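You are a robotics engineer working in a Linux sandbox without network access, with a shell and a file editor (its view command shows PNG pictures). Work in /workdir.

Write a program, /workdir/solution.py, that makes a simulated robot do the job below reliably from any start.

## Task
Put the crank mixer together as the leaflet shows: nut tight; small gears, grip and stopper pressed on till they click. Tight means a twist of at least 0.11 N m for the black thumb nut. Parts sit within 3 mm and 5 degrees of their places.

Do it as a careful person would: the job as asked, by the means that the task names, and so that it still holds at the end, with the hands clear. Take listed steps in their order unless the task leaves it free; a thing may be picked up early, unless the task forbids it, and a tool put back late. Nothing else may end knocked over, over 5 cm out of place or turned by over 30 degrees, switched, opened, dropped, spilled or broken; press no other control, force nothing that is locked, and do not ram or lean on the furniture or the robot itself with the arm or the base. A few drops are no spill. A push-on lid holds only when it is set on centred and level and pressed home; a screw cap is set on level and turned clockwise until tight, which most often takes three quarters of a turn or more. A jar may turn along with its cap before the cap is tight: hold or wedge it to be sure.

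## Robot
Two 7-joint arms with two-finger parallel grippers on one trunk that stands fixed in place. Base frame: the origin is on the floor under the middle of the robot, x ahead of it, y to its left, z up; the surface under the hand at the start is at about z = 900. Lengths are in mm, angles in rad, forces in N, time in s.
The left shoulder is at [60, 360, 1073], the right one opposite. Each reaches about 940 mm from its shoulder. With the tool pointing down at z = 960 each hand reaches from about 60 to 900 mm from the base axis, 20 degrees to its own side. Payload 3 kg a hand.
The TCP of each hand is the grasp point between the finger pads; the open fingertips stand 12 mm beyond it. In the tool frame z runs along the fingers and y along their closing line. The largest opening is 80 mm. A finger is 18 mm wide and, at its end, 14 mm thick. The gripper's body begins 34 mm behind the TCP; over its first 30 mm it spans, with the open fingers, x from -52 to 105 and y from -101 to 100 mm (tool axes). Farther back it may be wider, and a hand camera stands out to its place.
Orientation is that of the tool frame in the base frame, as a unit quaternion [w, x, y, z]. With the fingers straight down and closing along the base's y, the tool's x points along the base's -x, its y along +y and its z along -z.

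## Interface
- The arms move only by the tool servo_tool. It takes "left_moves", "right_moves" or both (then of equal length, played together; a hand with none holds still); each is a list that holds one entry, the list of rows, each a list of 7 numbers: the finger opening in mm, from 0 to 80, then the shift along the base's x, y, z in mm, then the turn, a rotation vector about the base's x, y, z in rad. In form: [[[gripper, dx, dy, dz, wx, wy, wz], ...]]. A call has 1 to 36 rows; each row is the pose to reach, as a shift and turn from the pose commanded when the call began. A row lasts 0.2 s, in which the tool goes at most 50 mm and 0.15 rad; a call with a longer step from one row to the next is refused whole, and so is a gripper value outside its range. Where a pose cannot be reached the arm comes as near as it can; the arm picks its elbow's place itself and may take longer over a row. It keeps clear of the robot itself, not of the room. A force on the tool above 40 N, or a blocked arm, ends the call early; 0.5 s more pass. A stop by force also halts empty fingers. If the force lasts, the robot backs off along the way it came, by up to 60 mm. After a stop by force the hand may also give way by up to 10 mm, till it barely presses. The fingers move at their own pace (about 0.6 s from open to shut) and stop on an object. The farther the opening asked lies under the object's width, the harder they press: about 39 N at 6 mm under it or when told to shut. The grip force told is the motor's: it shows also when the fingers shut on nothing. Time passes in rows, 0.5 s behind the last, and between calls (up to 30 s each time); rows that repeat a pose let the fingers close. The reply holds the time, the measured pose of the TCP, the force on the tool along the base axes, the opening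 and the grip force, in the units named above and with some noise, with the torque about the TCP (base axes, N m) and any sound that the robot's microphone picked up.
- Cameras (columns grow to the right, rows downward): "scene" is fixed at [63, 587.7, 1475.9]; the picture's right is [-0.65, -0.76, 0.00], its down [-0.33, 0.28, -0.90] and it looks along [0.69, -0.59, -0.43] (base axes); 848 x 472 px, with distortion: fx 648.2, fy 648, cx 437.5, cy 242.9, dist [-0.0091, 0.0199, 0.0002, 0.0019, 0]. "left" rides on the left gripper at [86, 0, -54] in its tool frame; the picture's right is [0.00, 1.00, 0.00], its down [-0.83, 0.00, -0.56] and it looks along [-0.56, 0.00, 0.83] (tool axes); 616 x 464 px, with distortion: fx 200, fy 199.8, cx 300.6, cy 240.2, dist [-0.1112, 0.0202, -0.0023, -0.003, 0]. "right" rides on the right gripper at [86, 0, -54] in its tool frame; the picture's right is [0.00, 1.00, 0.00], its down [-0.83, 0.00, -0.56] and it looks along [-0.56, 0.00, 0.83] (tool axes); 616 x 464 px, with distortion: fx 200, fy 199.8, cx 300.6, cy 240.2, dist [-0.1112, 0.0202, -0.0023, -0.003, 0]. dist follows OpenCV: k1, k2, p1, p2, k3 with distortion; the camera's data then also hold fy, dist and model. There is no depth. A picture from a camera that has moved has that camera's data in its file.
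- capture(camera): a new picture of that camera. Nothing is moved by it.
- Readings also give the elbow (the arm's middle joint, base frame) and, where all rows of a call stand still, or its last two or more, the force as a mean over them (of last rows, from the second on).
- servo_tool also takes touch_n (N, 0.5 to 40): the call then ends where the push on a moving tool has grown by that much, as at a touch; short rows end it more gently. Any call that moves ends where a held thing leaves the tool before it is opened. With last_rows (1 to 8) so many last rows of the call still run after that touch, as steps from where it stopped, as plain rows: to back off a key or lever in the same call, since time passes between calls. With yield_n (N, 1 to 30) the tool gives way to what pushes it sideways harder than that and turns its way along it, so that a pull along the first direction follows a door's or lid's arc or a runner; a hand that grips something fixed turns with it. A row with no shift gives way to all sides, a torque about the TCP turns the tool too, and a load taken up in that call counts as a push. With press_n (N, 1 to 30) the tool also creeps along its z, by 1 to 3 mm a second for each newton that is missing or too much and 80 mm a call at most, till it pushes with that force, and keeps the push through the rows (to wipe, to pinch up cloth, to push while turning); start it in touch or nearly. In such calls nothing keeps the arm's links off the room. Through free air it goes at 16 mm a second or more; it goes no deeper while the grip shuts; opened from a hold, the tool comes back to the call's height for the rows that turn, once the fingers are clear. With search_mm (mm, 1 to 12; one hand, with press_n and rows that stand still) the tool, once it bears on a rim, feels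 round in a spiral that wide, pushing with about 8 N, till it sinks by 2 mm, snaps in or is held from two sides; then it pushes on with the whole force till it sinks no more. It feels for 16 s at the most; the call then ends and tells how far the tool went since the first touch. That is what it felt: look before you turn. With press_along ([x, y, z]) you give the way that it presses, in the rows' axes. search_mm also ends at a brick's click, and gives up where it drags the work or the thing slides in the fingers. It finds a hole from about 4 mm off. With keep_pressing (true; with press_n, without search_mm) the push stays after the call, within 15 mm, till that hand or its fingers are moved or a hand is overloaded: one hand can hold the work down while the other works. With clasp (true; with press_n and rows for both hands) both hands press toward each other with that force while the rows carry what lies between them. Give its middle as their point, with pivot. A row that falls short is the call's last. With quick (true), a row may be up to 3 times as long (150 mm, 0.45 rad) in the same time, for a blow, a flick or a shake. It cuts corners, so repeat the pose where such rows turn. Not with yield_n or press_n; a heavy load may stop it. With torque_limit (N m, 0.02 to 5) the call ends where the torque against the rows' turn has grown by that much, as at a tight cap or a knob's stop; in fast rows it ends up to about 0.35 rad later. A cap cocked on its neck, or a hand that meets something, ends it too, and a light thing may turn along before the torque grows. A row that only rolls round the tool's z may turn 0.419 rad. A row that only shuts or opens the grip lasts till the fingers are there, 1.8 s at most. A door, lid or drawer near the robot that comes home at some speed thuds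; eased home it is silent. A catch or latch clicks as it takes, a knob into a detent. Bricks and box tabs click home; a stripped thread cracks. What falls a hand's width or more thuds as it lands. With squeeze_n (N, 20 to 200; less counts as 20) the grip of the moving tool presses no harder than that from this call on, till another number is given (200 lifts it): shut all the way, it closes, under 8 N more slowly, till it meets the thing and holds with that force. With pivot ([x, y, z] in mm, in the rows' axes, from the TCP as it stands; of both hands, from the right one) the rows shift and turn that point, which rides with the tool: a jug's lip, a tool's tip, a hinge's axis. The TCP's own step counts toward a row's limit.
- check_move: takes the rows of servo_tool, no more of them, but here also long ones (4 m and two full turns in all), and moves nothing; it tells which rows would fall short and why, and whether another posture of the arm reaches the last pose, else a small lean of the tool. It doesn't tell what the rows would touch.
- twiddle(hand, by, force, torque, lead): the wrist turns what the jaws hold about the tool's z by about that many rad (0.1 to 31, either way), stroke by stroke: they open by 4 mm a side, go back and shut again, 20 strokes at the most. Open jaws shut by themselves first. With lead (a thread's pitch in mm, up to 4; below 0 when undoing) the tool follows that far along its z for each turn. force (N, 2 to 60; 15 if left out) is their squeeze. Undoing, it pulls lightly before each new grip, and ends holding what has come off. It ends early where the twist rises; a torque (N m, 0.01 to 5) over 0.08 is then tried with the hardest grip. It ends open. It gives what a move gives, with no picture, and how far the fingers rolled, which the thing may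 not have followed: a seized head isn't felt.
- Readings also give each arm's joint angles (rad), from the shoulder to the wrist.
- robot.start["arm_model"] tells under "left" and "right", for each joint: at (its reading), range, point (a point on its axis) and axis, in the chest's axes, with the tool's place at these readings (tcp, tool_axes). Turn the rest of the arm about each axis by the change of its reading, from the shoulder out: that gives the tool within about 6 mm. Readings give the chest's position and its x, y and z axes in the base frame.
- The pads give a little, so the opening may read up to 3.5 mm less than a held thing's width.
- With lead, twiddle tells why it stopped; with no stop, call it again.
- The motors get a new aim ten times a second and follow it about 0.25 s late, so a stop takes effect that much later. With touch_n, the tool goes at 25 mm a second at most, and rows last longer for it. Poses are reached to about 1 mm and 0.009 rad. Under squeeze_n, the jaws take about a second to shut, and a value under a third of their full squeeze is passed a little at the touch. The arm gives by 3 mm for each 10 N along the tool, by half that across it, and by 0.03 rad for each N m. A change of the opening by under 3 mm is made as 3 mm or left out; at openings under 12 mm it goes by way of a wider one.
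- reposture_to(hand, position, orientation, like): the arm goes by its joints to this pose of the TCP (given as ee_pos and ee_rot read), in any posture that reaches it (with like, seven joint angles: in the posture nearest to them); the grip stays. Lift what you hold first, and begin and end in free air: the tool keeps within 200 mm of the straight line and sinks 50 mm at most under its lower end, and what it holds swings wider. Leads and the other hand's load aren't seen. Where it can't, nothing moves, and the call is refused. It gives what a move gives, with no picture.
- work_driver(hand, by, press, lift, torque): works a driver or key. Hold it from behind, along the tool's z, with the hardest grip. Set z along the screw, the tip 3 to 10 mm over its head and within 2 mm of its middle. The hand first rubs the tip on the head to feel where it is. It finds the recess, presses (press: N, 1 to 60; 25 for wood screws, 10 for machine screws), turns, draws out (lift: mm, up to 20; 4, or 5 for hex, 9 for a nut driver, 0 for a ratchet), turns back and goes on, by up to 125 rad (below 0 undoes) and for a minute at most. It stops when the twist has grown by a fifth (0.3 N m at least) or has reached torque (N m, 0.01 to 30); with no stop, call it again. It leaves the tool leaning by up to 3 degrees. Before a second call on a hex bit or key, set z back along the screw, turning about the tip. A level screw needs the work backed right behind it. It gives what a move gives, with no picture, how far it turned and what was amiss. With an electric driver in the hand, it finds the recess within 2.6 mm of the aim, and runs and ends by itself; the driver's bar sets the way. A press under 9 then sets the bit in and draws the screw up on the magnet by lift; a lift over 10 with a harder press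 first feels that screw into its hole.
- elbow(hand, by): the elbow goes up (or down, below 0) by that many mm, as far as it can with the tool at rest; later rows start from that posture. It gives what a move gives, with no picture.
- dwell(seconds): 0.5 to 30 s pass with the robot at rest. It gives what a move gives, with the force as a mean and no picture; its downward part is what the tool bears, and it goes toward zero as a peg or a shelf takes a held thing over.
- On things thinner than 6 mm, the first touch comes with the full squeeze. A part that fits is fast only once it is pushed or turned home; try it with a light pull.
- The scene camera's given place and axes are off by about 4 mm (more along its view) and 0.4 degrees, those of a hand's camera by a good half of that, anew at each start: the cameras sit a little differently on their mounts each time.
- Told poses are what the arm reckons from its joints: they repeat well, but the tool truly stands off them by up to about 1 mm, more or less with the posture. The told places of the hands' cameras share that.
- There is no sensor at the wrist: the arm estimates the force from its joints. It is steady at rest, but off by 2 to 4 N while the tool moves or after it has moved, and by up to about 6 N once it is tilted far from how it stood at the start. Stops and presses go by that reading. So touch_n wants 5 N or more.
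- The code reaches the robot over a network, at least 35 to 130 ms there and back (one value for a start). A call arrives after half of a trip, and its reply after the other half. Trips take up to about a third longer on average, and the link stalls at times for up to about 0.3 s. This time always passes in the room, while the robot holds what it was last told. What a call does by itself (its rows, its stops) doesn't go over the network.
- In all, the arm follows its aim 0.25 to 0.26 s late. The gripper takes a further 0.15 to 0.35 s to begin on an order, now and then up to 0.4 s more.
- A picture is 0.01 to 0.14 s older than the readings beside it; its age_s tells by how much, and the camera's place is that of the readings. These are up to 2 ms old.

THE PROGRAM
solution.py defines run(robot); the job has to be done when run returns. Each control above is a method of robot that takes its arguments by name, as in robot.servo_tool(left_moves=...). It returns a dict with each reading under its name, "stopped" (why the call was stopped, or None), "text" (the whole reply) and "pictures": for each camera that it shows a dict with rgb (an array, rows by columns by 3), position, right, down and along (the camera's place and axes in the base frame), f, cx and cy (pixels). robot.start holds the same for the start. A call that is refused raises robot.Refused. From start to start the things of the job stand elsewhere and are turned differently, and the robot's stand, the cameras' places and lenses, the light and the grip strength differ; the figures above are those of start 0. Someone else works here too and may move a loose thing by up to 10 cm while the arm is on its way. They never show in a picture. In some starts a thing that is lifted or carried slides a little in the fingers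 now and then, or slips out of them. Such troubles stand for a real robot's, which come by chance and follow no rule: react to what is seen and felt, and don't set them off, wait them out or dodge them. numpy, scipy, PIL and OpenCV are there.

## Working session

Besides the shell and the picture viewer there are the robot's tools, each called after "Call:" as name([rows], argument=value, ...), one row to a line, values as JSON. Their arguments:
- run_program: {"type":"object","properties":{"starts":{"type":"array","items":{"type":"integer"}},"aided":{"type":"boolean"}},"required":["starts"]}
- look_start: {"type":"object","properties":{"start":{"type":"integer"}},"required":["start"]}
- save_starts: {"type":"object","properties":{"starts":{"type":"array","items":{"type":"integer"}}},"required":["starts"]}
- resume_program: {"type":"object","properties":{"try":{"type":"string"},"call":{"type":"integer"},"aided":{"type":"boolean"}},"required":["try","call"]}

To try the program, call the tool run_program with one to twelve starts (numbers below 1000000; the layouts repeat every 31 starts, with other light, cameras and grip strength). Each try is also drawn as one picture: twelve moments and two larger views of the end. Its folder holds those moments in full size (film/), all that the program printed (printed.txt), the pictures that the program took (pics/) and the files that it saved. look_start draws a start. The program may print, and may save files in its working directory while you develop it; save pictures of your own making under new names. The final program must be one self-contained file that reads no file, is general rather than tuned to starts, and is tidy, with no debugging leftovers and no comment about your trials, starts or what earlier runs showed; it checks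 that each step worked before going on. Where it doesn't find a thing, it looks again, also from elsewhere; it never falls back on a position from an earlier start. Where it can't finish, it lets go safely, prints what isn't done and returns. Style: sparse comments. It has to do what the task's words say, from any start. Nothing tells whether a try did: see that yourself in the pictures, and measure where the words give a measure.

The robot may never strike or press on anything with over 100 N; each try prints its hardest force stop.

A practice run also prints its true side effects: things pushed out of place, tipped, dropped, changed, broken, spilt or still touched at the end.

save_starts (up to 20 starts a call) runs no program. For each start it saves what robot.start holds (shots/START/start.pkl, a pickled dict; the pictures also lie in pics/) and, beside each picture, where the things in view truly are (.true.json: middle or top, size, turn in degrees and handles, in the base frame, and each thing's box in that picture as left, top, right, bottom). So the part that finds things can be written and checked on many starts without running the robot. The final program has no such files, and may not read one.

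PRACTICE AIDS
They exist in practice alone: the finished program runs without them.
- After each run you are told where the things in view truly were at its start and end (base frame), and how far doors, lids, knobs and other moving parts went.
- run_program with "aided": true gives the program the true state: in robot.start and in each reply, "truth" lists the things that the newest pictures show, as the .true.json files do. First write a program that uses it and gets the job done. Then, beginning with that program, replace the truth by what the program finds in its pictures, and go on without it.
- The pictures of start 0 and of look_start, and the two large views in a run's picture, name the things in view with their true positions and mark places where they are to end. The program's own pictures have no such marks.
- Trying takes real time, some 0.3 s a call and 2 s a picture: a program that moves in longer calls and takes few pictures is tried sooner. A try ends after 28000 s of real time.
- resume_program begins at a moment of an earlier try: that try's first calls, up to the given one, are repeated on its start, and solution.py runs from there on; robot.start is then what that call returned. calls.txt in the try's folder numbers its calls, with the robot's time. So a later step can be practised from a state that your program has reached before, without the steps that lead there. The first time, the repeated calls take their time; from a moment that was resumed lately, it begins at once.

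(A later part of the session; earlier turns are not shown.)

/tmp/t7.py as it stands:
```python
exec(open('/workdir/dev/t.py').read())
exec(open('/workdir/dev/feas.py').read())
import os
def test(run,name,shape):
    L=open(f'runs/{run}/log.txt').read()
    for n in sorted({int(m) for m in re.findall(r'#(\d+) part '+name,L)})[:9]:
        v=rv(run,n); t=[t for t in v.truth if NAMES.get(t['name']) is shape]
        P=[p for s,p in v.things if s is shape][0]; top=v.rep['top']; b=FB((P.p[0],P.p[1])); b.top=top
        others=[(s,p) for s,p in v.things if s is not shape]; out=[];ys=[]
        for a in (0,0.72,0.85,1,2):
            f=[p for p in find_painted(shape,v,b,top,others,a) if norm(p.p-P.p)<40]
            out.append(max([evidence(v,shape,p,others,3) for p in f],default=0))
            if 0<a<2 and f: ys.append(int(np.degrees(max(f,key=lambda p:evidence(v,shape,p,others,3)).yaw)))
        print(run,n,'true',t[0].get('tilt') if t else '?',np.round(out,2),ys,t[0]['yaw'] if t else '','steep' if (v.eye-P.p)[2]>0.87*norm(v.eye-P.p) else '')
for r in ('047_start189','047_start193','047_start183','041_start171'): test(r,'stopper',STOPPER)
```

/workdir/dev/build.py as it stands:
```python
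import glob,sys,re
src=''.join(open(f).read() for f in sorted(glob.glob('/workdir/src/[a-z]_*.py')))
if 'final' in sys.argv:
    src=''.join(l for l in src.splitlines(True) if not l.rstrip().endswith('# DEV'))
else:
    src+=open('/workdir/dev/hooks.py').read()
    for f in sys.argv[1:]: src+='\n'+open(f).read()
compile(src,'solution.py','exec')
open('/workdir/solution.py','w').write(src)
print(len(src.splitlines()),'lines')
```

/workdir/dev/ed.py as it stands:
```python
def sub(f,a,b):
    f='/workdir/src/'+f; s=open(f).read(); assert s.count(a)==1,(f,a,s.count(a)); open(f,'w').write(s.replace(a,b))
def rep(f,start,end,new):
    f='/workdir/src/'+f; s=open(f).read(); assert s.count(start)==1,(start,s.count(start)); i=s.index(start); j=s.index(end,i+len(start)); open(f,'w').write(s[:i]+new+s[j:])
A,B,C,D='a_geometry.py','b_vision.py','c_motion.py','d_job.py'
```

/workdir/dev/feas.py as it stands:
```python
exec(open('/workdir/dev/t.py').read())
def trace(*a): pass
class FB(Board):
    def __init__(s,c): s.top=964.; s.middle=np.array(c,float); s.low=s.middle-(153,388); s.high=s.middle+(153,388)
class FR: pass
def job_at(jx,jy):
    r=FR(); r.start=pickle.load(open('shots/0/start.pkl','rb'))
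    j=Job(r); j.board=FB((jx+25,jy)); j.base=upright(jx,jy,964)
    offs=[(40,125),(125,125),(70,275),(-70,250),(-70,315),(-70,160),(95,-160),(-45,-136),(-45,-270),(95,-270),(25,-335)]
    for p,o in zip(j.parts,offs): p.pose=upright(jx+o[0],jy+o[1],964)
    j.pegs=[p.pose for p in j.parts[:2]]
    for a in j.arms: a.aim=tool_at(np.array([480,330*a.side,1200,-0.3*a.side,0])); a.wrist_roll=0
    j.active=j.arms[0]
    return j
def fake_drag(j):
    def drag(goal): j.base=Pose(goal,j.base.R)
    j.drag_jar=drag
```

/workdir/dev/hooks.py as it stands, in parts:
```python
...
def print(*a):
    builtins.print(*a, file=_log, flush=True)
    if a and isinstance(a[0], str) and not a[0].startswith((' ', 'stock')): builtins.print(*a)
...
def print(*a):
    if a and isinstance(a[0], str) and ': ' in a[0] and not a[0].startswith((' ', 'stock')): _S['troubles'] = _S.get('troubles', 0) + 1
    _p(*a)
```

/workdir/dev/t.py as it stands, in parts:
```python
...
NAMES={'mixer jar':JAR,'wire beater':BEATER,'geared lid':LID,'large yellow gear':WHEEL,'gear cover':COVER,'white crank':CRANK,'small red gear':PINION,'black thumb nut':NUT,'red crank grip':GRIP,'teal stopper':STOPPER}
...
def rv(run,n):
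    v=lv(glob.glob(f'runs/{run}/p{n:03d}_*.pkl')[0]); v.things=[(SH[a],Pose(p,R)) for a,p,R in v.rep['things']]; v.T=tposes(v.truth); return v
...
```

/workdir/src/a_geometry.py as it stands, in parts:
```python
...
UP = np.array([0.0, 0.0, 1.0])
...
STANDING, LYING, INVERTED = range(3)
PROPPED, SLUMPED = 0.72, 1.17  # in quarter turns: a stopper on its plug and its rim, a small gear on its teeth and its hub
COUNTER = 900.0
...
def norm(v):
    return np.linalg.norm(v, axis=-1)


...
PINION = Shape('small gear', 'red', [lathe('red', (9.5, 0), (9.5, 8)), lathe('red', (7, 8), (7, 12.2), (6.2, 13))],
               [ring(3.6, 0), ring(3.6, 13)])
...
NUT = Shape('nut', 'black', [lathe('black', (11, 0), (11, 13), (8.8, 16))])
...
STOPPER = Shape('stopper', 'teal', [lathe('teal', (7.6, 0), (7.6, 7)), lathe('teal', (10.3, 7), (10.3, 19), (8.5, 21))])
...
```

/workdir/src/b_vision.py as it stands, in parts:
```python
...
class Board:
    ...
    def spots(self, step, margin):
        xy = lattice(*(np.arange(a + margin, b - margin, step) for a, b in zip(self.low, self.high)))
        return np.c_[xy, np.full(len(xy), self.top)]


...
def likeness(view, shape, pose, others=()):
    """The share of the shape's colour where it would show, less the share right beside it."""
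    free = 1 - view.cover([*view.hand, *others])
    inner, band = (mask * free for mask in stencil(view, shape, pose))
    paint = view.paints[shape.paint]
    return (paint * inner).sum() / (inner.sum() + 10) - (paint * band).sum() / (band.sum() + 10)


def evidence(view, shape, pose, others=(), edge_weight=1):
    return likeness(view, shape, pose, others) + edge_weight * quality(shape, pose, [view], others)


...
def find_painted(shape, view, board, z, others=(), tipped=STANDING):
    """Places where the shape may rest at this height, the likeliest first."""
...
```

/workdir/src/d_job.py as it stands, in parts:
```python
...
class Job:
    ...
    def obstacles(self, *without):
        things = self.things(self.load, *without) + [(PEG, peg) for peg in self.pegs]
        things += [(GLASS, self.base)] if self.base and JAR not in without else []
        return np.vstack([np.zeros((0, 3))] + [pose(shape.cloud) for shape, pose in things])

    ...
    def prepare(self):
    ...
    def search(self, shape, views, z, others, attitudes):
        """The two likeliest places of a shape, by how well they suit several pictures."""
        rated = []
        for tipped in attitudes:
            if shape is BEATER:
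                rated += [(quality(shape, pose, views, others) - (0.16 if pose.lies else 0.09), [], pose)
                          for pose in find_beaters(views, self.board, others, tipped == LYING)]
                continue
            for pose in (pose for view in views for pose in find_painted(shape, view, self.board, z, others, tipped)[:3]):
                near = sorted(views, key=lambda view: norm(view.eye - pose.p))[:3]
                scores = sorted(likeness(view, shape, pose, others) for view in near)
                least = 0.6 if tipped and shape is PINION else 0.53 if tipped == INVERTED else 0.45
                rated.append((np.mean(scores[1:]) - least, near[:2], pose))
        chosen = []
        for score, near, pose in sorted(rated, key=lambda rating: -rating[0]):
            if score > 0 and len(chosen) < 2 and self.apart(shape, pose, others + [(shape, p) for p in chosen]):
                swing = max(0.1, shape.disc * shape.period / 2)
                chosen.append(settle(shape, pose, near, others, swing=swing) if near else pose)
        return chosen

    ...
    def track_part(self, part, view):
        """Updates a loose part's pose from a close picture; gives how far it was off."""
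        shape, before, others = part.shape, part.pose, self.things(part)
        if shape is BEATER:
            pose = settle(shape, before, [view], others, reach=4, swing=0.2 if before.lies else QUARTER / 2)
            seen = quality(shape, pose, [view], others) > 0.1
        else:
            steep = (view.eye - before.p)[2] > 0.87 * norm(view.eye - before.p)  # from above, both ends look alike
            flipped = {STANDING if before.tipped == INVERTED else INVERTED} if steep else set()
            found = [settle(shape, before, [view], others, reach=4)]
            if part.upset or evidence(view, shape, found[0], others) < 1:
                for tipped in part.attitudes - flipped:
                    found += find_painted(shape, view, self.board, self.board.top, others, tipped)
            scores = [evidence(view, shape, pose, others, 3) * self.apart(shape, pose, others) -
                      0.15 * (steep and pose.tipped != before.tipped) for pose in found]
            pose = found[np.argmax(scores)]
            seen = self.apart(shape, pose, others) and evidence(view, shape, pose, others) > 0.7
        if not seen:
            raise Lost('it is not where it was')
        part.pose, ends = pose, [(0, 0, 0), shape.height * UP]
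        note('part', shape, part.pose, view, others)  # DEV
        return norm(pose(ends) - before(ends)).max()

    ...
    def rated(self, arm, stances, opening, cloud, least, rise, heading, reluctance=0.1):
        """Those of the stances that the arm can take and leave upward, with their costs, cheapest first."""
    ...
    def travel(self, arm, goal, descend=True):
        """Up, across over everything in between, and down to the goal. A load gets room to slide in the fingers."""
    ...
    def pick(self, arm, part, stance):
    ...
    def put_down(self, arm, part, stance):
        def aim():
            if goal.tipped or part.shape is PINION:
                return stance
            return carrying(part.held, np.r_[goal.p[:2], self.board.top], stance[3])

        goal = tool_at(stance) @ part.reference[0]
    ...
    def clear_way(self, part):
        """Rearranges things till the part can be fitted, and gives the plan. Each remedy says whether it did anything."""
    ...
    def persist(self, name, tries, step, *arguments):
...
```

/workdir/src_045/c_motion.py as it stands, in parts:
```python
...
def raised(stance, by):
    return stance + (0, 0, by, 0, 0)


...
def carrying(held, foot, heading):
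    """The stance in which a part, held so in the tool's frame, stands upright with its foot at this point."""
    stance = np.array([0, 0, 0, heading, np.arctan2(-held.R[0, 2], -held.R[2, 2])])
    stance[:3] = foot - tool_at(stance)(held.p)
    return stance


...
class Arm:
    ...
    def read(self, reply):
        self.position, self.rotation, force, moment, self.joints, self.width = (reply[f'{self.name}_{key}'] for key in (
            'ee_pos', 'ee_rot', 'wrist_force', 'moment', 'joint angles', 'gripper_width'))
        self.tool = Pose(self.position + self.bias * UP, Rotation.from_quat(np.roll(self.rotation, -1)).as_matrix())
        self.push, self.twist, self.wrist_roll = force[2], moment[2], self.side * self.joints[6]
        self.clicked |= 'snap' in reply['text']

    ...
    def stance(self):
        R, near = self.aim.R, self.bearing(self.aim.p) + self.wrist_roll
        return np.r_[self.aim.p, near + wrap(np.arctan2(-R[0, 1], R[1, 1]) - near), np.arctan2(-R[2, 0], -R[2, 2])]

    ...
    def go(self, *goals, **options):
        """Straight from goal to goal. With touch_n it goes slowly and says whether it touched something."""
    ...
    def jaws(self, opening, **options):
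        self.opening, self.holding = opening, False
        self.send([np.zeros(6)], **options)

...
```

```bash
cd /workdir && cat dev/hooks.py; cat dev/judge.py; cat dev/t.py
```

```text
# DEV hooks
import pickle, time, traceback
np.set_printoptions(precision=2, suppress=True, linewidth=200)
import builtins
_log = open('log.txt', 'w')
def print(*a):
    builtins.print(*a, file=_log, flush=True)
    if a and isinstance(a[0], str) and not a[0].startswith((' ', 'stock')): builtins.print(*a)
_NAMES = {'mixer jar': JAR, 'wire beater': BEATER, 'geared lid': LID, 'large yellow gear': WHEEL, 'gear cover': COVER, 'white crank': CRANK, 'small red gear': PINION, 'black thumb nut': NUT, 'red crank grip': GRIP, 'teal stopper': STOPPER}
_S = {'n': 0, 'clock': 0, 'job': None, 'truth': []}
def _tposes(T):
    out = []
    for t in T:
        if t['name'] in _NAMES and 'yaw' in t:
            s = _NAMES[t['name']]; P = upright(t['centre'][0], t['centre'][1], t['foot_top_z'][0], np.radians(t['yaw'] + 90))
            if s is CRANK: P = P @ Pose((0, 24.5, 0))
            P.t = t; out.append((s, P))
    return out
def _true(shape, pose, T):
    shape = next((s for s in _NAMES.values() if s.name == shape.name), shape)
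    c = [p for s, p in _tposes(T) if s is shape]
    return min(c, key=lambda p: norm(p.p - pose.p)) if c else None
def _err(shape, pose, T, tool=None):
    t = _true(shape, pose, T)
    if not t: return f'at {pose.p.round(1)} yaw {np.degrees(pose.yaw):.1f}'
    d = pose(shape.middle) - t.t['centre'] if t.t['tilt'] > 45 else pose.p - t.p
    if tool is not None:
        h = tool.R[:, 1]; d = np.array([d[0] * h[1] - d[1] * h[0], d[0] * h[0] + d[1] * h[1], d[2]])
    return f'err {d.round(1)}' + (f' yaw {np.degrees(wrap(pose.yaw - t.yaw, shape.period)):.1f}' if shape.period else '') + (f" tilt {t.t['tilt']}" if t.t['tilt'] > 1 else '') + (f' TIPPED{pose.tipped} {np.degrees(pose.yaw):.0f} ({t.t["yaw"]})' if pose.tipped else '')
def note(tag, shape, pose, view, others):
    print(f"   #{view.n} {tag} {shape.name} L{likeness(view, shape, pose, others) if shape.paint != 'metal' else 0:.2f} q{quality(shape, pose, [view], others):.2f}", _err(shape, pose, view.truth, view.tool))
def _six(a, b):
    d = a @ b.inv(); return f'{(a.p - b.p).round(1)} pitch {np.degrees(rotvec(d.R)[1]):.1f}'
def note_hold(part, view, fit, a, b, steady, slid, has):
    print(f"   #{view.n} hold q{fit:.2f} steady q{a:.2f}" + (f' loose q{b:.2f} {_six(slid, part.reference[1])}' if b else ''), 'SLID' * bool(has), _err(part.shape, view.tool @ part.held, view.truth, view.tool))
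def note_aim(part, seat, arm):
    print('   aim off', ((arm.tool @ part.held).p - seat.p)[:2].round(1), 'stance', arm.stance.round(2))
def trace(tag, arm, v=None):
    print(f" t{_S['clock']:.0f} {arm.name} {tag}" + (f' dz {v:.1f} F{arm.push} w{arm.width}' if v is not None else '') + '')
_read = Arm.read
def read(self, reply):
    _read(self, reply); _S['clock'] = reply['clock']
    extra = [l for l in reply['text'].split('\n') if not any(l.startswith(k) for k in ('clock', 'left_', 'right_', 'chest', 'left joints', 'right joints', 'head pan')) and 'as much as was asked' not in l and 'stops so far' not in l]
    if extra and reply['clock'] > 0: print(f"   t{reply['clock']} !", *[e[:200] for e in extra])
Arm.read = read
def look(self):
    rep = self.robot.capture(camera=self.name)
    v = View(rep['pictures'][self.name], self.mount, self.tool, self.width); v.truth = rep.get('truth') or []; v.n = _S['n']
    job = _S['job']; rep['hand'] = (self.tool.p, self.tool.R, self.width); rep['mount'] = (self.mount.p, self.mount.R)
    rep['things'] = [(s.name, p.p, p.R) for s, p in job.things()]; rep['top'] = job.board.top
    rep['load'] = job.load and (job.load.shape.name, job.load.held.p, job.load.held.R)
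    pickle.dump(rep, open(f"p{_S['n']:03d}_{self.name}.pkl", 'wb')); _S['n'] += 1
    return v
Arm.look = look
_stock = Job.take_stock
def take_stock(self, views):
    t = time.process_time(); m = _stock(self, views); T = [t for v in views for t in v.truth]
    bad = [(s, p) for s, p in self.things() if _true(s, p, T) and (norm(_true(s, p, T).p - p.p) > 2.2 or _true(s, p, T).t['tilt'] > 2 or s.period and abs(wrap(_true(s, p, T).yaw - p.yaw, s.period)) > 0.05)]
    print(f'stock top {self.board.top:.1f} bias {self.arms[1].bias:.1f} missing {m} cpu {time.process_time() - t:.0f}:', '; '.join(f'{s.name} {_err(s, p, T)}' for s, p in bad))
    odd = {(t['name'], tuple(t['centre']), t['tilt']) for t in T if t['name'] in _NAMES and (t.get('tilt', 0) > 4 or t['foot_top_z'][0] < 960)}
    if odd: print(' odd', odd)
    return m
Job.take_stock = take_stock
_init = Job.__init__
def init(self, robot):
    _S['job'] = self; _init(self, robot)
Job.__init__ = init
_recover = Job.recover
def recover(self):
    if _S.get('troubles', 0) > _S.get('most', 20): raise self.robot.Refused('dev: too many troubles')
    _recover(self)
Job.recover = recover
_p = print
def print(*a):
    if a and isinstance(a[0], str) and ': ' in a[0] and not a[0].startswith((' ', 'stock')): _S['troubles'] = _S.get('troubles', 0) + 1
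    _p(*a)
import numpy as np,sys
# rows: start; jar; beater+; beater-; lid; wheel; cover; crank; pinion+; pinion-; nut; grip; stopper   (x y yaw, or -)
N='b+ b- lid wheel cover crank p+ p- nut grip stop'.split()
O=np.array([(0,27),(0,-27),(0,0),(0,0),(0,0),(0,-24.5),(0,27),(0,-27),(0,0),(0,-52),(-45,0)],float)
PAR=[None,None,None,2,2,3,0,1,2,5,2]
def R(a): a=np.radians(a+90); return np.array([[np.cos(a),-np.sin(a)],[np.sin(a),np.cos(a)]])
print('start '+' '.join(f'{n:>9}' for n in N))
for l in sys.stdin:
    c=[x.split() for x in l.split(';')]
    if len(c)<3: continue
    j=np.array(c[1],float); P=[np.array(x,float) if x!=['-'] else None for x in c[2:]]; out=[]
    for i,p in enumerate(P):
        if p is None: out.append('-'); continue
        e=np.linalg.norm(p[:2]-j[:2]-R(j[2])@O[i])
        out.append(f'{e:.1f}'+(f'/{p[2]-j[2]:+.0f}' if N[i] in('lid','cover','crank','b+','b-') else ''))
    print(c[0][0].ljust(5),*[f'{o:>9}' for o in out])
import json,sys,glob,pickle,time,re
for f in sorted(glob.glob('/workdir/src/[a-z]_*.py')): exec(compile(open(f).read(),f,'exec'))
np.set_printoptions(precision=2,suppress=True,linewidth=200)
NOM=Pose([85.75,0,-54.68],turn(np.radians([-26.8,-26.8,87.08])))
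def lv(f,mount=None):
    r=pickle.load(open(f,'rb')); pic=list(r['pictures'].values())[0]
    if 'hand' in r: p,R,w=r['hand']; tool=Pose(p,R)
    else:
        tool=told_camera(pic)@NOM.inv(); w=80
    if mount is None: mount=Pose(*r['mount']) if 'mount' in r else NOM
    v=View(pic,mount,tool,w); v.truth=r.get('truth',[]); v.name=f.split('/')[-1][:-4]; v.rep=r; return v
NAMES={'mixer jar':JAR,'wire beater':BEATER,'geared lid':LID,'large yellow gear':WHEEL,'gear cover':COVER,'white crank':CRANK,'small red gear':PINION,'black thumb nut':NUT,'red crank grip':GRIP,'teal stopper':STOPPER}
def tposes(T):
    out=[]
    for t in T:
        if t['name'] in NAMES:
            s=NAMES[t['name']]; P=upright(t['centre'][0],t['centre'][1],t['foot_top_z'][0],np.radians(t['yaw']+90))
            if s is CRANK: P=P@Pose((0,24,0))
            out.append((s,P))
    return out
def tile(v,items,size=300,others=(),centre=None,rad=None,raw=False,title=''):
    s,P=items[0]; px=v.pixel(P(s.corners)); c=(px.min(0)+px.max(0))/2 if centre is None else np.array(centre); r=rad or np.ptp(px,axis=0).max()*0.62+4; k=size/(2*r)
    M=np.array([[-k,0,size/2+k*c[0]],[0,-k,size/2+k*c[1]]])
    im=cv2.warpAffine(v.rgb,M,(size,size),flags=cv2.INTER_CUBIC); im=np.clip(im,0,255).astype(np.uint8)[...,::-1].copy()
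    if not raw:
      for i,(s,P) in enumerate(items):
        if s in (FINGER,PALM): pts=s.outline(P.inv()(v.eye))[0]
        else: pts,_=edges_in(v,s,P,others)
        for q in v.pixel(P(pts))@M[:,:2].T+M[:,2]: cv2.circle(im,(int(q[0]*8),int(q[1]*8)),8,[(255,0,0),(255,0,255),(0,255,0)][i%3],-1,cv2.LINE_AA,3)
    cv2.putText(im,title or v.name,(3,12),0,0.42,(0,255,255),1); return im
def sheet(ims,cols,out='pics/m.png'):
    ims=list(ims)
    while len(ims)%cols: ims.append(np.zeros_like(ims[0]))
    cv2.imwrite(out,np.vstack([np.hstack(ims[i:i+cols]) for i in range(0,len(ims),cols)]))
def mt(m): return np.r_[m.p,np.degrees(rotvec(m.R))]
def startview(n,h,mount=NOM):
    r=pickle.load(open(f'shots/{n}/start.pkl','rb'))
    v=View(r['pictures'][h],mount,Pose(r[h+'_ee_pos'],Rotation.from_quat(np.roll(r[h+'_ee_rot'],-1)).as_matrix()),80); v.name=f'{n}{h}'; v.truth=json.load(open(f'shots/{n}/pics/000_{h}.true.json'))['things']; return v
def md(m): return mt(NOM.inv()@m)
class Ax:
    def __init__(s,xr,yr,size=640):
        s.im=np.full((size,size,3),255,np.uint8); s.o=np.array([xr[0],yr[1]]); s.k=np.array([size/(xr[1]-xr[0]),-size/(yr[1]-yr[0])])
        for t in np.arange(-4,4,.25):
            x,y=((t-s.o)*s.k).astype(int); cv2.line(s.im,(x,0),(x,size),(220,)*3); cv2.line(s.im,(0,y),(size,y),(220,)*3); cv2.putText(s.im,str(t),(x,size-3),0,.35,(0,0,0)); cv2.putText(s.im,str(t),(0,y),0,.35,(0,0,0))
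    def plot(s,x,y,*a,c=(0,0,0),ms=2):
        for q in (np.c_[x,y]-s.o)*s.k: cv2.circle(s.im,tuple(map(int,q)),ms-1,c,-1)
def alltruth(n):
    T={}
    for h in ('left','right','scene'):
        for t in json.load(open(f'shots/{n}/pics/000_{h}.true.json'))['things']: T[t['name'],tuple(t['centre'])]=t
    return list(T.values())
COL={'wood':(60,130,190),'red':(0,0,255),'yellow':(0,255,255),'teal':(200,200,0),'white':(255,255,255),'black':(120,0,120)}
def painted(v):
    im=np.zeros(v.rgb.shape,np.uint8)
    for k,c in COL.items(): im[v.paints[k]>0]=c
    return im
def bgr(v): return v.rgb.astype(np.uint8)[...,::-1].copy()
SH={s.name:s for s in (JAR,BEATER,LID,PINION,WHEEL,COVER,CRANK,NUT,GRIP,STOPPER)}
def rv(run,n):
    v=lv(glob.glob(f'runs/{run}/p{n:03d}_*.pkl')[0]); v.things=[(SH[a],Pose(p,R)) for a,p,R in v.rep['things']]; v.T=tposes(v.truth); return v
def tr(v,s): return [p for x,p in v.T if x is s]
```

```bash
cd /workdir && time python3 /tmp/t7.py; grep -l "stopper.*tilt" runs/*/log.txt | head -30
```

```text
047_start189 102 true 0 [2.63 2.26 2.15 2.04 2.69] [-1, -1, -167] -90.0 steep
047_start189 103 true 0 [2.77 2.65 2.45 2.27 2.55] [-6, 0, 0] -90.0 
047_start189 109 true 65 [2.31 2.27 2.01 1.85 2.25] [-60, -61, -60] 30.0 steep
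047_start189 110 true 65 [1.94 2.37 2.05 2.32 2.04] [-60, 154, -51] 30.0 steep
047_start189 111 true 65 [2.25 2.28 1.95 1.79 2.19] [-60, 137, -60] 30.0 steep
047_start189 112 true 65 [1.95 2.39 2.05 2.33 2.02] [-59, 160, -51] 30.0 steep
047_start189 113 true 65 [2.23 2.3  2.01 1.82 2.18] [-60, 143, -60] 30.0 steep
047_start189 114 true 65 [1.95 2.36 2.04 2.31 2.03] [-60, 154, -52] 30.0 steep
047_start189 115 true 65 [2.22 2.28 1.99 1.81 2.16] [-60, 143, -60] 30.0 steep
047_start193 101 true 0 [2.7  2.5  2.32 2.17 2.54] [0, 0, -179] -90.0 
047_start193 102 true 0 [2.72 2.59 2.39 2.18 2.5 ] [-5, -5, 174] -90.0 
047_start193 108 true 66 [2.32 2.25 2.01 1.77 2.27] [-59, -59, -60] 30.0 steep
047_start193 109 true 66 [2.08 2.64 2.4  2.   1.76] [-58, -58, 54] 30.0 steep
047_start193 110 true 66 [2.11 2.59 2.37 2.02 1.66] [-57, -66, 54] 30.0 
047_start193 122 true 90 [2.55 2.65 2.53 2.41 2.55] [-105, -105, -105] -18.0 steep
047_start193 123 true 90 [2.52 2.94 3.06 2.85 2.54] [-105, -106, -105] -18.0 
047_start193 126 true 90 [2.17 2.58 2.69 2.6  2.48] [0, 0, 0] 89.0 
047_start193 127 true 90 [2.   2.42 2.41 2.37 1.87] [0, 0, 0] 89.0 steep
047_start183 79 true 0 [2.47 2.15 2.02 1.95 2.52] [-1, -1, 176] -90.0 steep
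047_start183 80 true 0 [2.55 2.36 2.31 2.26 2.23] [-7, -7, 160] -90.0 
047_start183 86 true 180 [2.73 1.94 1.92 1.59 2.75] [0, 1, -57] 14.0 steep
047_start183 87 true 180 [2.32 2.48 2.37 2.22 2.45] [-9, -13, -14] 14.0 
047_start183 88 true 180 [2.77 1.98 1.88 1.67 2.85] [-1, -1, 2] 14.0 steep
047_start183 89 true 180 [2.72 1.99 1.86 1.75 2.82] [1, 3, -13] 14.0 steep
047_start183 92 true 90 [1.34 0.   1.5  2.62 1.41] [-139, 31] -59.0 
047_start183 93 true 90 [2.27 2.46 2.33 2.3  2.22] [30, 30, 29] -59.0 steep
047_start183 94 true 90 [2.04 2.46 2.27 2.42 1.93] [30, 30, 30] -59.0 steep
041_start171 81 true 0 [2.5  2.16 2.06 1.97 2.55] [0, 1, 169] -90.0 steep
041_start171 82 true 0 [2.61 2.51 2.3  2.11 2.39] [-6, -5, 175] -90.0 
041_start171 88 true 0 [2.51 2.19 2.08 1.94 2.58] [0, -3, 168] -77.0 steep
041_start171 89 true 0 [2.61 2.48 2.3  2.07 2.4 ] [0, -5, -178] -77.0 
runs/024_start1/log.txt
runs/025_start1/log.txt
runs/025_start3/log.txt
runs/026_start3/log.txt
runs/026_start5/log.txt
runs/047_start183/log.txt
runs/047_start186/log.txt
runs/047_start189/log.txt
runs/047_start193/log.txt
real	0m25.142s
user	0m25.263s
sys	0m0.148s
```

```bash
cd /workdir && for p in beater lid "small gear" "large gear" cover crank nut grip stopper; do echo "$p: $(grep -l "^$p: it slipped" runs/*/printed.txt | wc -l) $(grep -l "^$p: it slipped" runs/*/printed.txt | sed 's/runs\///; s/\/printed.txt//' | tr '\n' ' ')"; done; ls runs | wc -l
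```

```text
beater: 9 025_start1 025_start12 025_start3 025_start5 026_start1 026_start3 026_start5 033_start136 041_start171 
lid: 14 016_start6 028_start129 031_start142 031_start147 033_start139 034_start157 036_start164 038_start162 040_start170 045_start185 045_start189 045_start192 046_start191 047_start189 
small gear: 35 016_start2 022_start20 023_start102 027_start121 028_start127 033_start136 033_start139 034_start151 034_start155 034_start156 036_start162 036_start165 036_start170 037_start162 037_start163 037_start165 037_start168 038_start162 038_start163 038_start166 038_start168 038_start169 040_start162 040_start165 040_start166 040_start168 040_start169 040_start170 045_start183 045_start185 045_start191 046_start183 046_start186 046_start189 046_start191 
large gear: 2 033_start136 047_start189 
cover: 1 033_start139 
crank: 3 028_start130 033_start139 034_start158 
nut: 0 
grip: 11 017_start11 023_start109 025_start1 025_start3 025_start5 026_start3 026_start5 027_start114 031_start146 033_start136 041_start171 
stopper: 10 017_start11 025_start1 025_start3 026_start3 026_start5 031_start144 033_start139 039_start176 041_start171 045_start193 
177
```

```bash
cd /workdir && cat > /tmp/e.py <<'EOF'
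exec(open('/workdir/dev/ed.py').read())
sub(A,"PROPPED, SLUMPED = 0.72, 1.17  # in quarter turns: a stopper on its plug and its rim, a small gear on its teeth and its hub",
"PROPPED, SLUMPED = 0.72, 1.17  # in quarter turns: a stopper lying on plug and rim, a small gear on teeth and hub")
sub(D,"0.15 * (steep and pose.tipped != before.tipped) for pose in found]","0.15 * ((steep or pose.lies) and pose.tipped != before.tipped) for pose in found]")
sub(D,"least = 0.6 if tipped and shape is PINION else 0.53 if tipped == INVERTED else 0.45","least = 0.6 if tipped and shape is PINION else 0.53 if tipped in (PROPPED, INVERTED) else 0.45")
sub(D,"""            return carrying(part.held, np.r_[goal.p[:2], self.board.top], stance[3])
""","""            seen = carrying(part.held, np.r_[goal.p[:2], self.board.top], stance[3])
            return (stance + seen) / 2 if part.shape is STOPPER else seen  # propped and flat look much alike
""")
EOF
python3 /tmp/e.py
cat > /tmp/t8.py <<'EOF'
exec(open('/workdir/dev/t.py').read())
exec(open('/workdir/dev/feas.py').read())
def test(run,name,shape,atts):
    L=open(f'runs/{run}/log.txt').read()
    for n in sorted({int(m) for m in re.findall(r'#(\d+) part '+name,L)})[:9]:
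        v=rv(run,n); t=[t for t in v.truth if NAMES.get(t['name']) is shape]
        P=[p for s,p in v.things if s is shape][0]; top=v.rep['top']; b=FB((P.p[0],P.p[1])); b.top=top
        others=[(s,p) for s,p in v.things if s is not shape]; out=[]
        for a in atts:
            f=[p for p in find_painted(shape,v,b,top,others,a) if norm(p.p-P.p)<40]
            out.append(max([evidence(v,shape,p,others,3) for p in f],default=0))
        print(run,n,'true',t[0].get('tilt') if t else '?',np.round(out,2),'steep' if (v.eye-P.p)[2]>0.87*norm(v.eye-P.p) else '')
    # survey
    vs=[rv(run,n) for n in range(4)]; out=[]
    for a in atts:
        best=0
        for view in vs:
            for pose in find_painted(shape,view,b,top,[],a)[:3]:
                if norm(pose.p-P.p)>40: continue
                near=sorted(vs,key=lambda w:norm(w.eye-pose.p))[:3]
                best=max(best,np.mean(sorted(likeness(w,shape,pose,[]) for w in near)[1:]))
        out.append(best)
    print('  survey',np.round(out,2))
for r in ('047_start189','047_start193','047_start183','041_start171','045_start184','045_start187'): test(r,'nut',NUT,(0,1,2))
for r in ('047_start189','047_start193','047_start183','041_start171','045_start184','045_start187'): 
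    print('stopper'); 
    import io,contextlib
    s=io.StringIO()
    with contextlib.redirect_stdout(s): test(r,'stopper',STOPPER,(0,PROPPED,1,2))
    print(s.getvalue().splitlines()[-1])
EOF
time python3 /tmp/t8.py
```

```text
047_start189 75 true 0 [2.78 2.24 2.75] steep
047_start189 76 true 0 [3.01 2.66 2.89] 
  survey [0.72 0.69 0.71]
047_start193 74 true 0 [2.82 2.38 2.79] steep
047_start193 75 true 0 [3.02 2.68 2.91] 
  survey [0.71 0.68 0.67]
047_start183 52 true 0 [2.75 2.33 2.71] steep
047_start183 53 true 0 [3.01 2.6  2.88] 
  survey [0.73 0.64 0.71]
041_start171 58 true 0 [2.8  2.3  2.77] steep
041_start171 59 true 0 [2.95 2.56 2.85] 
  survey [0.59 0.52 0.55]
045_start184 52 true ? [2.82 2.33 2.78] steep
045_start184 53 true ? [3.03 2.7  2.91] 
  survey [0.55 0.54 0.52]
045_start187 52 true ? [2.78 2.3  2.74] steep
045_start187 53 true ? [3.   2.65 2.92] 
  survey [0.57 0.55 0.54]
stopper
  survey [0 0 0 0]
stopper
  survey [0 0 0 0]
stopper
  survey [0 0 0 0]
stopper
  survey [0.79 0.76 0.73 0.75]
stopper
  survey [0.78 0.77 0.73 0.76]
stopper
  survey [0.77 0.81 0.72 0.75]
real	1m5.571s
user	1m14.234s
sys	0m0.590s
```

```bash
cd /workdir && cat > dev/x_nut.py <<'EOF'
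def carry_out(self):
    self.prepare()
    for part in self.parts:
        if part in (self.nut, self.parts[-1]):
            arm, stance = self.clear_way(part); self.pick(arm, part, stance)
            rng = np.random.default_rng(int(abs(arm.tool.p).sum() * 100)); cloud = self.obstacles()
            for spot in rng.permutation(self.board.spots(10, 70)):
                if norm((cloud - spot)[:, :2]).min() < 50 or not 90 < arm.side * (spot[1] - self.base.p[1]) < 300: continue
                o = self.rated(arm, [np.r_[spot + rng.uniform(58, 64) * UP, h, -1.3] for h in -arm.side * np.array([-1.05, -1.3, -1.55, 1.05, 1.3, 1.55])], 35, cloud, 5, 80, arm.stance[3], 1)
                if o: break
            if o:
                print('   dev drop at', o[0][1])
                self.travel(arm, o[0][1])
            arm.jaws(45)
            part.upset = True; self.load = part.held = None; self.unsure = True
            arm.go(raised(arm.stance, 60))
        self.persist(part.shape.name, 12, self.assemble, part)
        if part in (self.nut, self.parts[-1]):
            self.persist('alignment', 3, self.square_up)
Job.carry_out = carry_out
EOF
python3 dev/build.py dev/x_nut.py; grep -n "dev drop" -A6 runs/047_start189/log.txt | head -40
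```

```text
1797 lines
164:   dev drop at [ 678.    -86.   1026.33   -1.05   -1.3 ]
165-stock top 963.6 bias -0.3 missing [] cpu 42: grip err [-1.6 -0.7  0.6] tilt 83 TIPPED1 -56 (-143.0)
166- odd {('red crank grip', (663.0, -58.0, 974.0), 83)}
167-   #92 check jar L0.19 q0.59 err [ 0.1  0.6 -0.4] yaw 0.6
168-   #92 part grip L0.72 q0.45 err [-0.8 -0.6  0.6] tilt 83 TIPPED1 -59 (-143.0)
169-   #93 part grip L0.82 q0.57 err [-0.7 -0.4  0.6] tilt 83 TIPPED1 -60 (-143.0)
170-   #95 hold q0.49 steady q0.12 loose q0.51 [-1.2 -0.   5.2] pitch -7.0 SLID err [ 2.8 -0.8  0.3] tilt 4
--
192:   dev drop at [ 638.   -106.   1027.46   -1.05   -1.3 ]
193-stock top 963.6 bias -0.3 missing [] cpu 42: stopper err [-0.2 -0.7 -1.1] tilt 65 TIPPED1 -59 (30.0)
194- odd {('teal stopper', (632.0, -95.0, 975.0), 65)}
195-   #109 check jar L0.17 q0.60 err [-0.3  0.9 -0.4] yaw 0.8
196-   #109 part stopper L0.82 q0.50 err [-0.2  0.5 -0.9] tilt 65
197-stopper: it has been moved
198- t892 right plan stopper [632.35 -94.58 988.72   0.     0.3 ]
```

Call:
run_program(starts=[189,193,183,186], aided=true)

```text
start 189: the program ran to its end; ended at 391 s after 207 calls; force stops 0; side effects: none; picture: runs/048_start189/film.png
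truly, at the start (base frame, mm): mixer jar middle [660.0, 90.0, 1010.0], turned -90.0 degrees; wire beater middle [785.0, 215.0, 1013.0], turned -90.0 degrees; wire beater middle [700.0, 215.0, 1013.0], turned -90.0 degrees; geared lid middle [730.0, 365.0, 991.0], turned -90.0 degrees; large yellow gear middle [590.0, 250.0, 979.0], turned -90.0 degrees; gear cover middle [755.0, -70.0, 973.0], turned -90.0 degrees; white crank middle [615.0, -69.0, 976.0], turned -90.0 degrees; small red gear middle [590.0, 405.0, 970.0], turned -90.0 degrees; small red gear middle [590.0, 340.0, 970.0], turned -90.0 degrees; black thumb nut middle [615.0, -180.0, 972.0], turned -90.0 degrees; red crank grip middle [755.0, -180.0, 980.0], turned -90.0 degrees; teal stopper middle [685.0, -245.0, 974.0], turned -90.0 degrees; kitchen scale tare button middle [664.0, 515.0, 919.0], slid to -0.0 (shut 0.0, open 2.0); pastry board middle [685.0, 90.0, 942.0], turned -90.0 degrees
truly, at the end (base frame, mm): mixer jar middle [651.0, 82.0, 1010.0], turned -90.0 degrees; wire beater middle [652.0, 109.0, 1023.0], turned -89.0 degrees; wire beater middle [652.0, 55.0, 1023.0], turned -91.0 degrees; geared lid middle [653.0, 82.0, 1076.0], turned -90.0 degrees; large yellow gear middle [653.0, 83.0, 1076.0], turned -90.0 degrees; gear cover middle [653.0, 83.0, 1070.0], turned -90.0 degrees; white crank middle [654.0, 58.0, 1091.0], turned -87.0 degrees; small red gear middle [652.0, 109.0, 1068.0], turned -91.0 degrees; small red gear middle [652.0, 55.0, 1068.0], turned -82.0 degrees; black thumb nut middle [627.0, -186.0, 972.0], turned 60.0 degrees; red crank grip middle [755.0, -180.0, 980.0], turned -90.0 degrees; teal stopper middle [685.0, -245.0, 974.0], turned -90.0 degrees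; pastry board middle [685.0, 90.0, 942.0], turned -90.0 degrees; kitchen scale middle [750.0, 570.0, 909.0], turned -90.0 degrees
truly, parts that move: kitchen scale tare button slides from 0 (shut) to 2 (open) mm: -0 at the start, -0 to -0 on the way, -0 at the end; dial turns from 0 (shut) to 355 (open) degrees: 0 at the start, 0 to 0 on the way, 0 at the end
small gear: it slipped out of the fingers
Stopped: the arm was stopped in row 18 (right hand): the arm was blocked (forearm on something outside); the commanded pose is now the measured one. Not fitted: nut, grip, stopper

start 193: the program ran to its end; ended at 773 s after 421 calls; force stops 0; side effects: none; picture: runs/048_start193/film.png
truly, at the start (base frame, mm): mixer jar middle [660.0, -60.0, 1010.0], turned -90.0 degrees; wire beater middle [785.0, 65.0, 1013.0], turned -90.0 degrees; wire beater middle [700.0, 65.0, 1013.0], turned -90.0 degrees; geared lid middle [730.0, 215.0, 991.0], turned -90.0 degrees; large yellow gear middle [590.0, 100.0, 979.0], turned -90.0 degrees; gear cover middle [755.0, -220.0, 973.0], turned -90.0 degrees; white crank middle [615.0, -219.0, 976.0], turned -90.0 degrees; small red gear middle [590.0, 255.0, 970.0], turned -90.0 degrees; small red gear middle [590.0, 190.0, 970.0], turned -90.0 degrees; black thumb nut middle [615.0, -330.0, 972.0], turned -90.0 degrees; red crank grip middle [755.0, -330.0, 980.0], turned -90.0 degrees; teal stopper middle [685.0, -395.0, 974.0], turned -90.0 degrees; pastry board middle [685.0, -60.0, 942.0], turned -90.0 degrees; kitchen scale tare button middle [664.0, 365.0, 919.0], slid to -0.0 (shut 0.0, open 2.0)
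truly, at the end (base frame, mm): mixer jar middle [662.0, -61.0, 1010.0], turned -94.0 degrees; wire beater middle [663.0, -34.0, 1022.0], turned -95.0 degrees; wire beater middle [660.0, -87.0, 1022.0], turned -95.0 degrees; geared lid middle [661.0, -60.0, 1076.0], turned -94.0 degrees; gear cover middle [661.0, -60.0, 1070.0], turned -93.0 degrees; white crank middle [660.0, -85.0, 1091.0], turned -93.0 degrees; black thumb nut middle [661.0, -60.0, 1100.0], turned -158.0 degrees; red crank grip middle [658.0, -113.0, 1103.0], turned -94.0 degrees; teal stopper middle [617.0, -57.0, 1065.0], turned -90.0 degrees; silicone spatula middle [590.0, 620.0, 906.0], turned -90.0 degrees; kitchen scale middle [750.0, 420.0, 909.0], turned -90.0 degrees
truly, parts that move: kitchen scale tare button slides from 0 (shut) to 2 (open) mm: -0 at the start, -0 to -0 on the way, -0 at the end; dial turns from 0 (shut) to 355 (open) degrees: 0 at the start, 0 to 0 on the way, 0 at the end
nut: it has been moved
nut: it has been moved
stopper: it has been moved
The mixer is assembled.

start 183: the program ran to its end; ended at 1286 s after 647 calls; force stops 0; side effects: none; picture: runs/048_start183/film.png
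truly, at the start (base frame, mm): mixer jar middle [660.0, 40.0, 1010.0], turned -90.0 degrees; wire beater middle [785.0, 165.0, 1013.0], turned -90.0 degrees; wire beater middle [700.0, 165.0, 1013.0], turned -90.0 degrees; geared lid middle [730.0, 315.0, 991.0], turned -90.0 degrees; large yellow gear middle [590.0, 200.0, 979.0], turned -90.0 degrees; gear cover middle [755.0, -120.0, 973.0], turned -90.0 degrees; white crank middle [615.0, -119.0, 976.0], turned -90.0 degrees; small red gear middle [590.0, 355.0, 970.0], turned -90.0 degrees; small red gear middle [590.0, 290.0, 970.0], turned -90.0 degrees; black thumb nut middle [615.0, -230.0, 972.0], turned -90.0 degrees; red crank grip middle [755.0, -230.0, 980.0], turned -90.0 degrees; teal stopper middle [685.0, -295.0, 974.0], turned -90.0 degrees; kitchen scale tare button middle [664.0, 465.0, 919.0], slid to -0.0 (shut 0.0, open 2.0); pastry board middle [685.0, 40.0, 942.0], turned -90.0 degrees
truly, at the end (base frame, mm): mixer jar middle [658.0, 57.0, 1010.0], turned -92.0 degrees; wire beater middle [659.0, 84.0, 1023.0], turned -93.0 degrees; wire beater middle [658.0, 30.0, 1022.0], turned -93.0 degrees; geared lid middle [659.0, 57.0, 1076.0], turned -91.0 degrees; large yellow gear middle [659.0, 58.0, 1076.0], turned -91.0 degrees; gear cover middle [660.0, 58.0, 1070.0], turned -91.0 degrees; white crank middle [641.0, -102.0, 971.0], turned 85.0 degrees; black thumb nut middle [659.0, 57.0, 1100.0], turned 0.0 degrees; red crank grip middle [756.0, -39.0, 974.0], turned -108.0 degrees; teal stopper middle [685.0, -295.0, 974.0], turned -90.0 degrees; kitchen scale middle [750.0, 520.0, 909.0], turned -90.0 degrees; silicone spatula middle [590.0, 720.0, 906.0], turned -90.0 degrees
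truly, parts that move: kitchen scale tare button slides from 0 (shut) to 2 (open) mm: -0 at the start, -0 to -0 on the way, -0 at the end; dial turns from 0 (shut) to 355 (open) degrees: 0 at the start, 0 to 0 on the way, 0 at the end
nut: it has been moved
nut: the fingers met something on their way down
nut: it has been moved
nut: the fingers met something on their way down
nut: it has been moved
nut: it has been moved
grip: it slipped out of the fingers
grip: it slipped out of the fingers
grip: it is not on its seat
grip: it slipped out of the fingers
grip: there is no way to its seat with this hold
grip: it slipped out of the fingers
grip: the crank is not seen on the mixer
grip: the crank is not seen on the mixer
grip: the crank is not seen on the mixer
grip: the crank is not seen on the mixer
grip: the crank is not seen on the mixer
grip: the crank is not seen on the mixer
Stopped: gave up on the grip. Not fitted: grip, stopper

start 186: the program ran to its end; ended at 706 s after 419 calls; force stops 1, the hardest at 40 N; side effects: none; picture: runs/048_start186/film.png
truly, at the start (base frame, mm): mixer jar middle [710.0, -10.0, 1010.0], turned -90.0 degrees; wire beater middle [835.0, 115.0, 1013.0], turned -90.0 degrees; wire beater middle [750.0, 115.0, 1013.0], turned -90.0 degrees; geared lid middle [780.0, 265.0, 991.0], turned -90.0 degrees; large yellow gear middle [640.0, 150.0, 979.0], turned -90.0 degrees; gear cover middle [805.0, -170.0, 973.0], turned -90.0 degrees; white crank middle [665.0, -169.0, 976.0], turned -90.0 degrees; small red gear middle [640.0, 305.0, 970.0], turned -90.0 degrees; small red gear middle [640.0, 240.0, 970.0], turned -90.0 degrees; black thumb nut middle [665.0, -280.0, 972.0], turned -90.0 degrees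; red crank grip middle [805.0, -280.0, 980.0], turned -90.0 degrees; teal stopper middle [735.0, -345.0, 974.0], turned -90.0 degrees; kitchen scale tare button middle [714.0, 415.0, 919.0], slid to -0.0 (shut 0.0, open 2.0); pastry board middle [735.0, -10.0, 942.0], turned -90.0 degrees
truly, at the end (base frame, mm): mixer jar middle [694.0, 3.0, 1010.0], turned -100.0 degrees; wire beater middle [699.0, 30.0, 1023.0], turned 168.0 degrees; wire beater middle [689.0, -23.0, 1023.0], turned -102.0 degrees; geared lid middle [695.0, 4.0, 1076.0], turned -101.0 degrees; large yellow gear middle [695.0, 4.0, 1076.0], turned -100.0 degrees; gear cover middle [696.0, 5.0, 1070.0], turned -101.0 degrees; white crank middle [702.0, -19.0, 1091.0], turned -75.0 degrees; black thumb nut middle [695.0, 4.0, 1100.0], turned -177.0 degrees; red crank grip middle [709.0, -46.0, 1103.0], turned -69.0 degrees; teal stopper middle [713.0, -305.0, 975.0], turned 167.0 degrees; silicone spatula middle [640.0, 670.0, 906.0], turned -90.0 degrees; kitchen scale middle [800.0, 470.0, 909.0], turned -90.0 degrees
truly, parts that move: kitchen scale tare button slides from 0 (shut) to 2 (open) mm: -0 at the start, -0 to -0 on the way, -0 at the end; dial turns from 0 (shut) to 355 (open) degrees: 0 at the start, 0 to 0 on the way, 0 at the end
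nut: it has been moved
nut: it has been moved
Stopped: the arm was stopped in row 22 (right hand): the arm was blocked (forearm on something outside); the commanded pose is now the measured one. Not fitted: stopper
```

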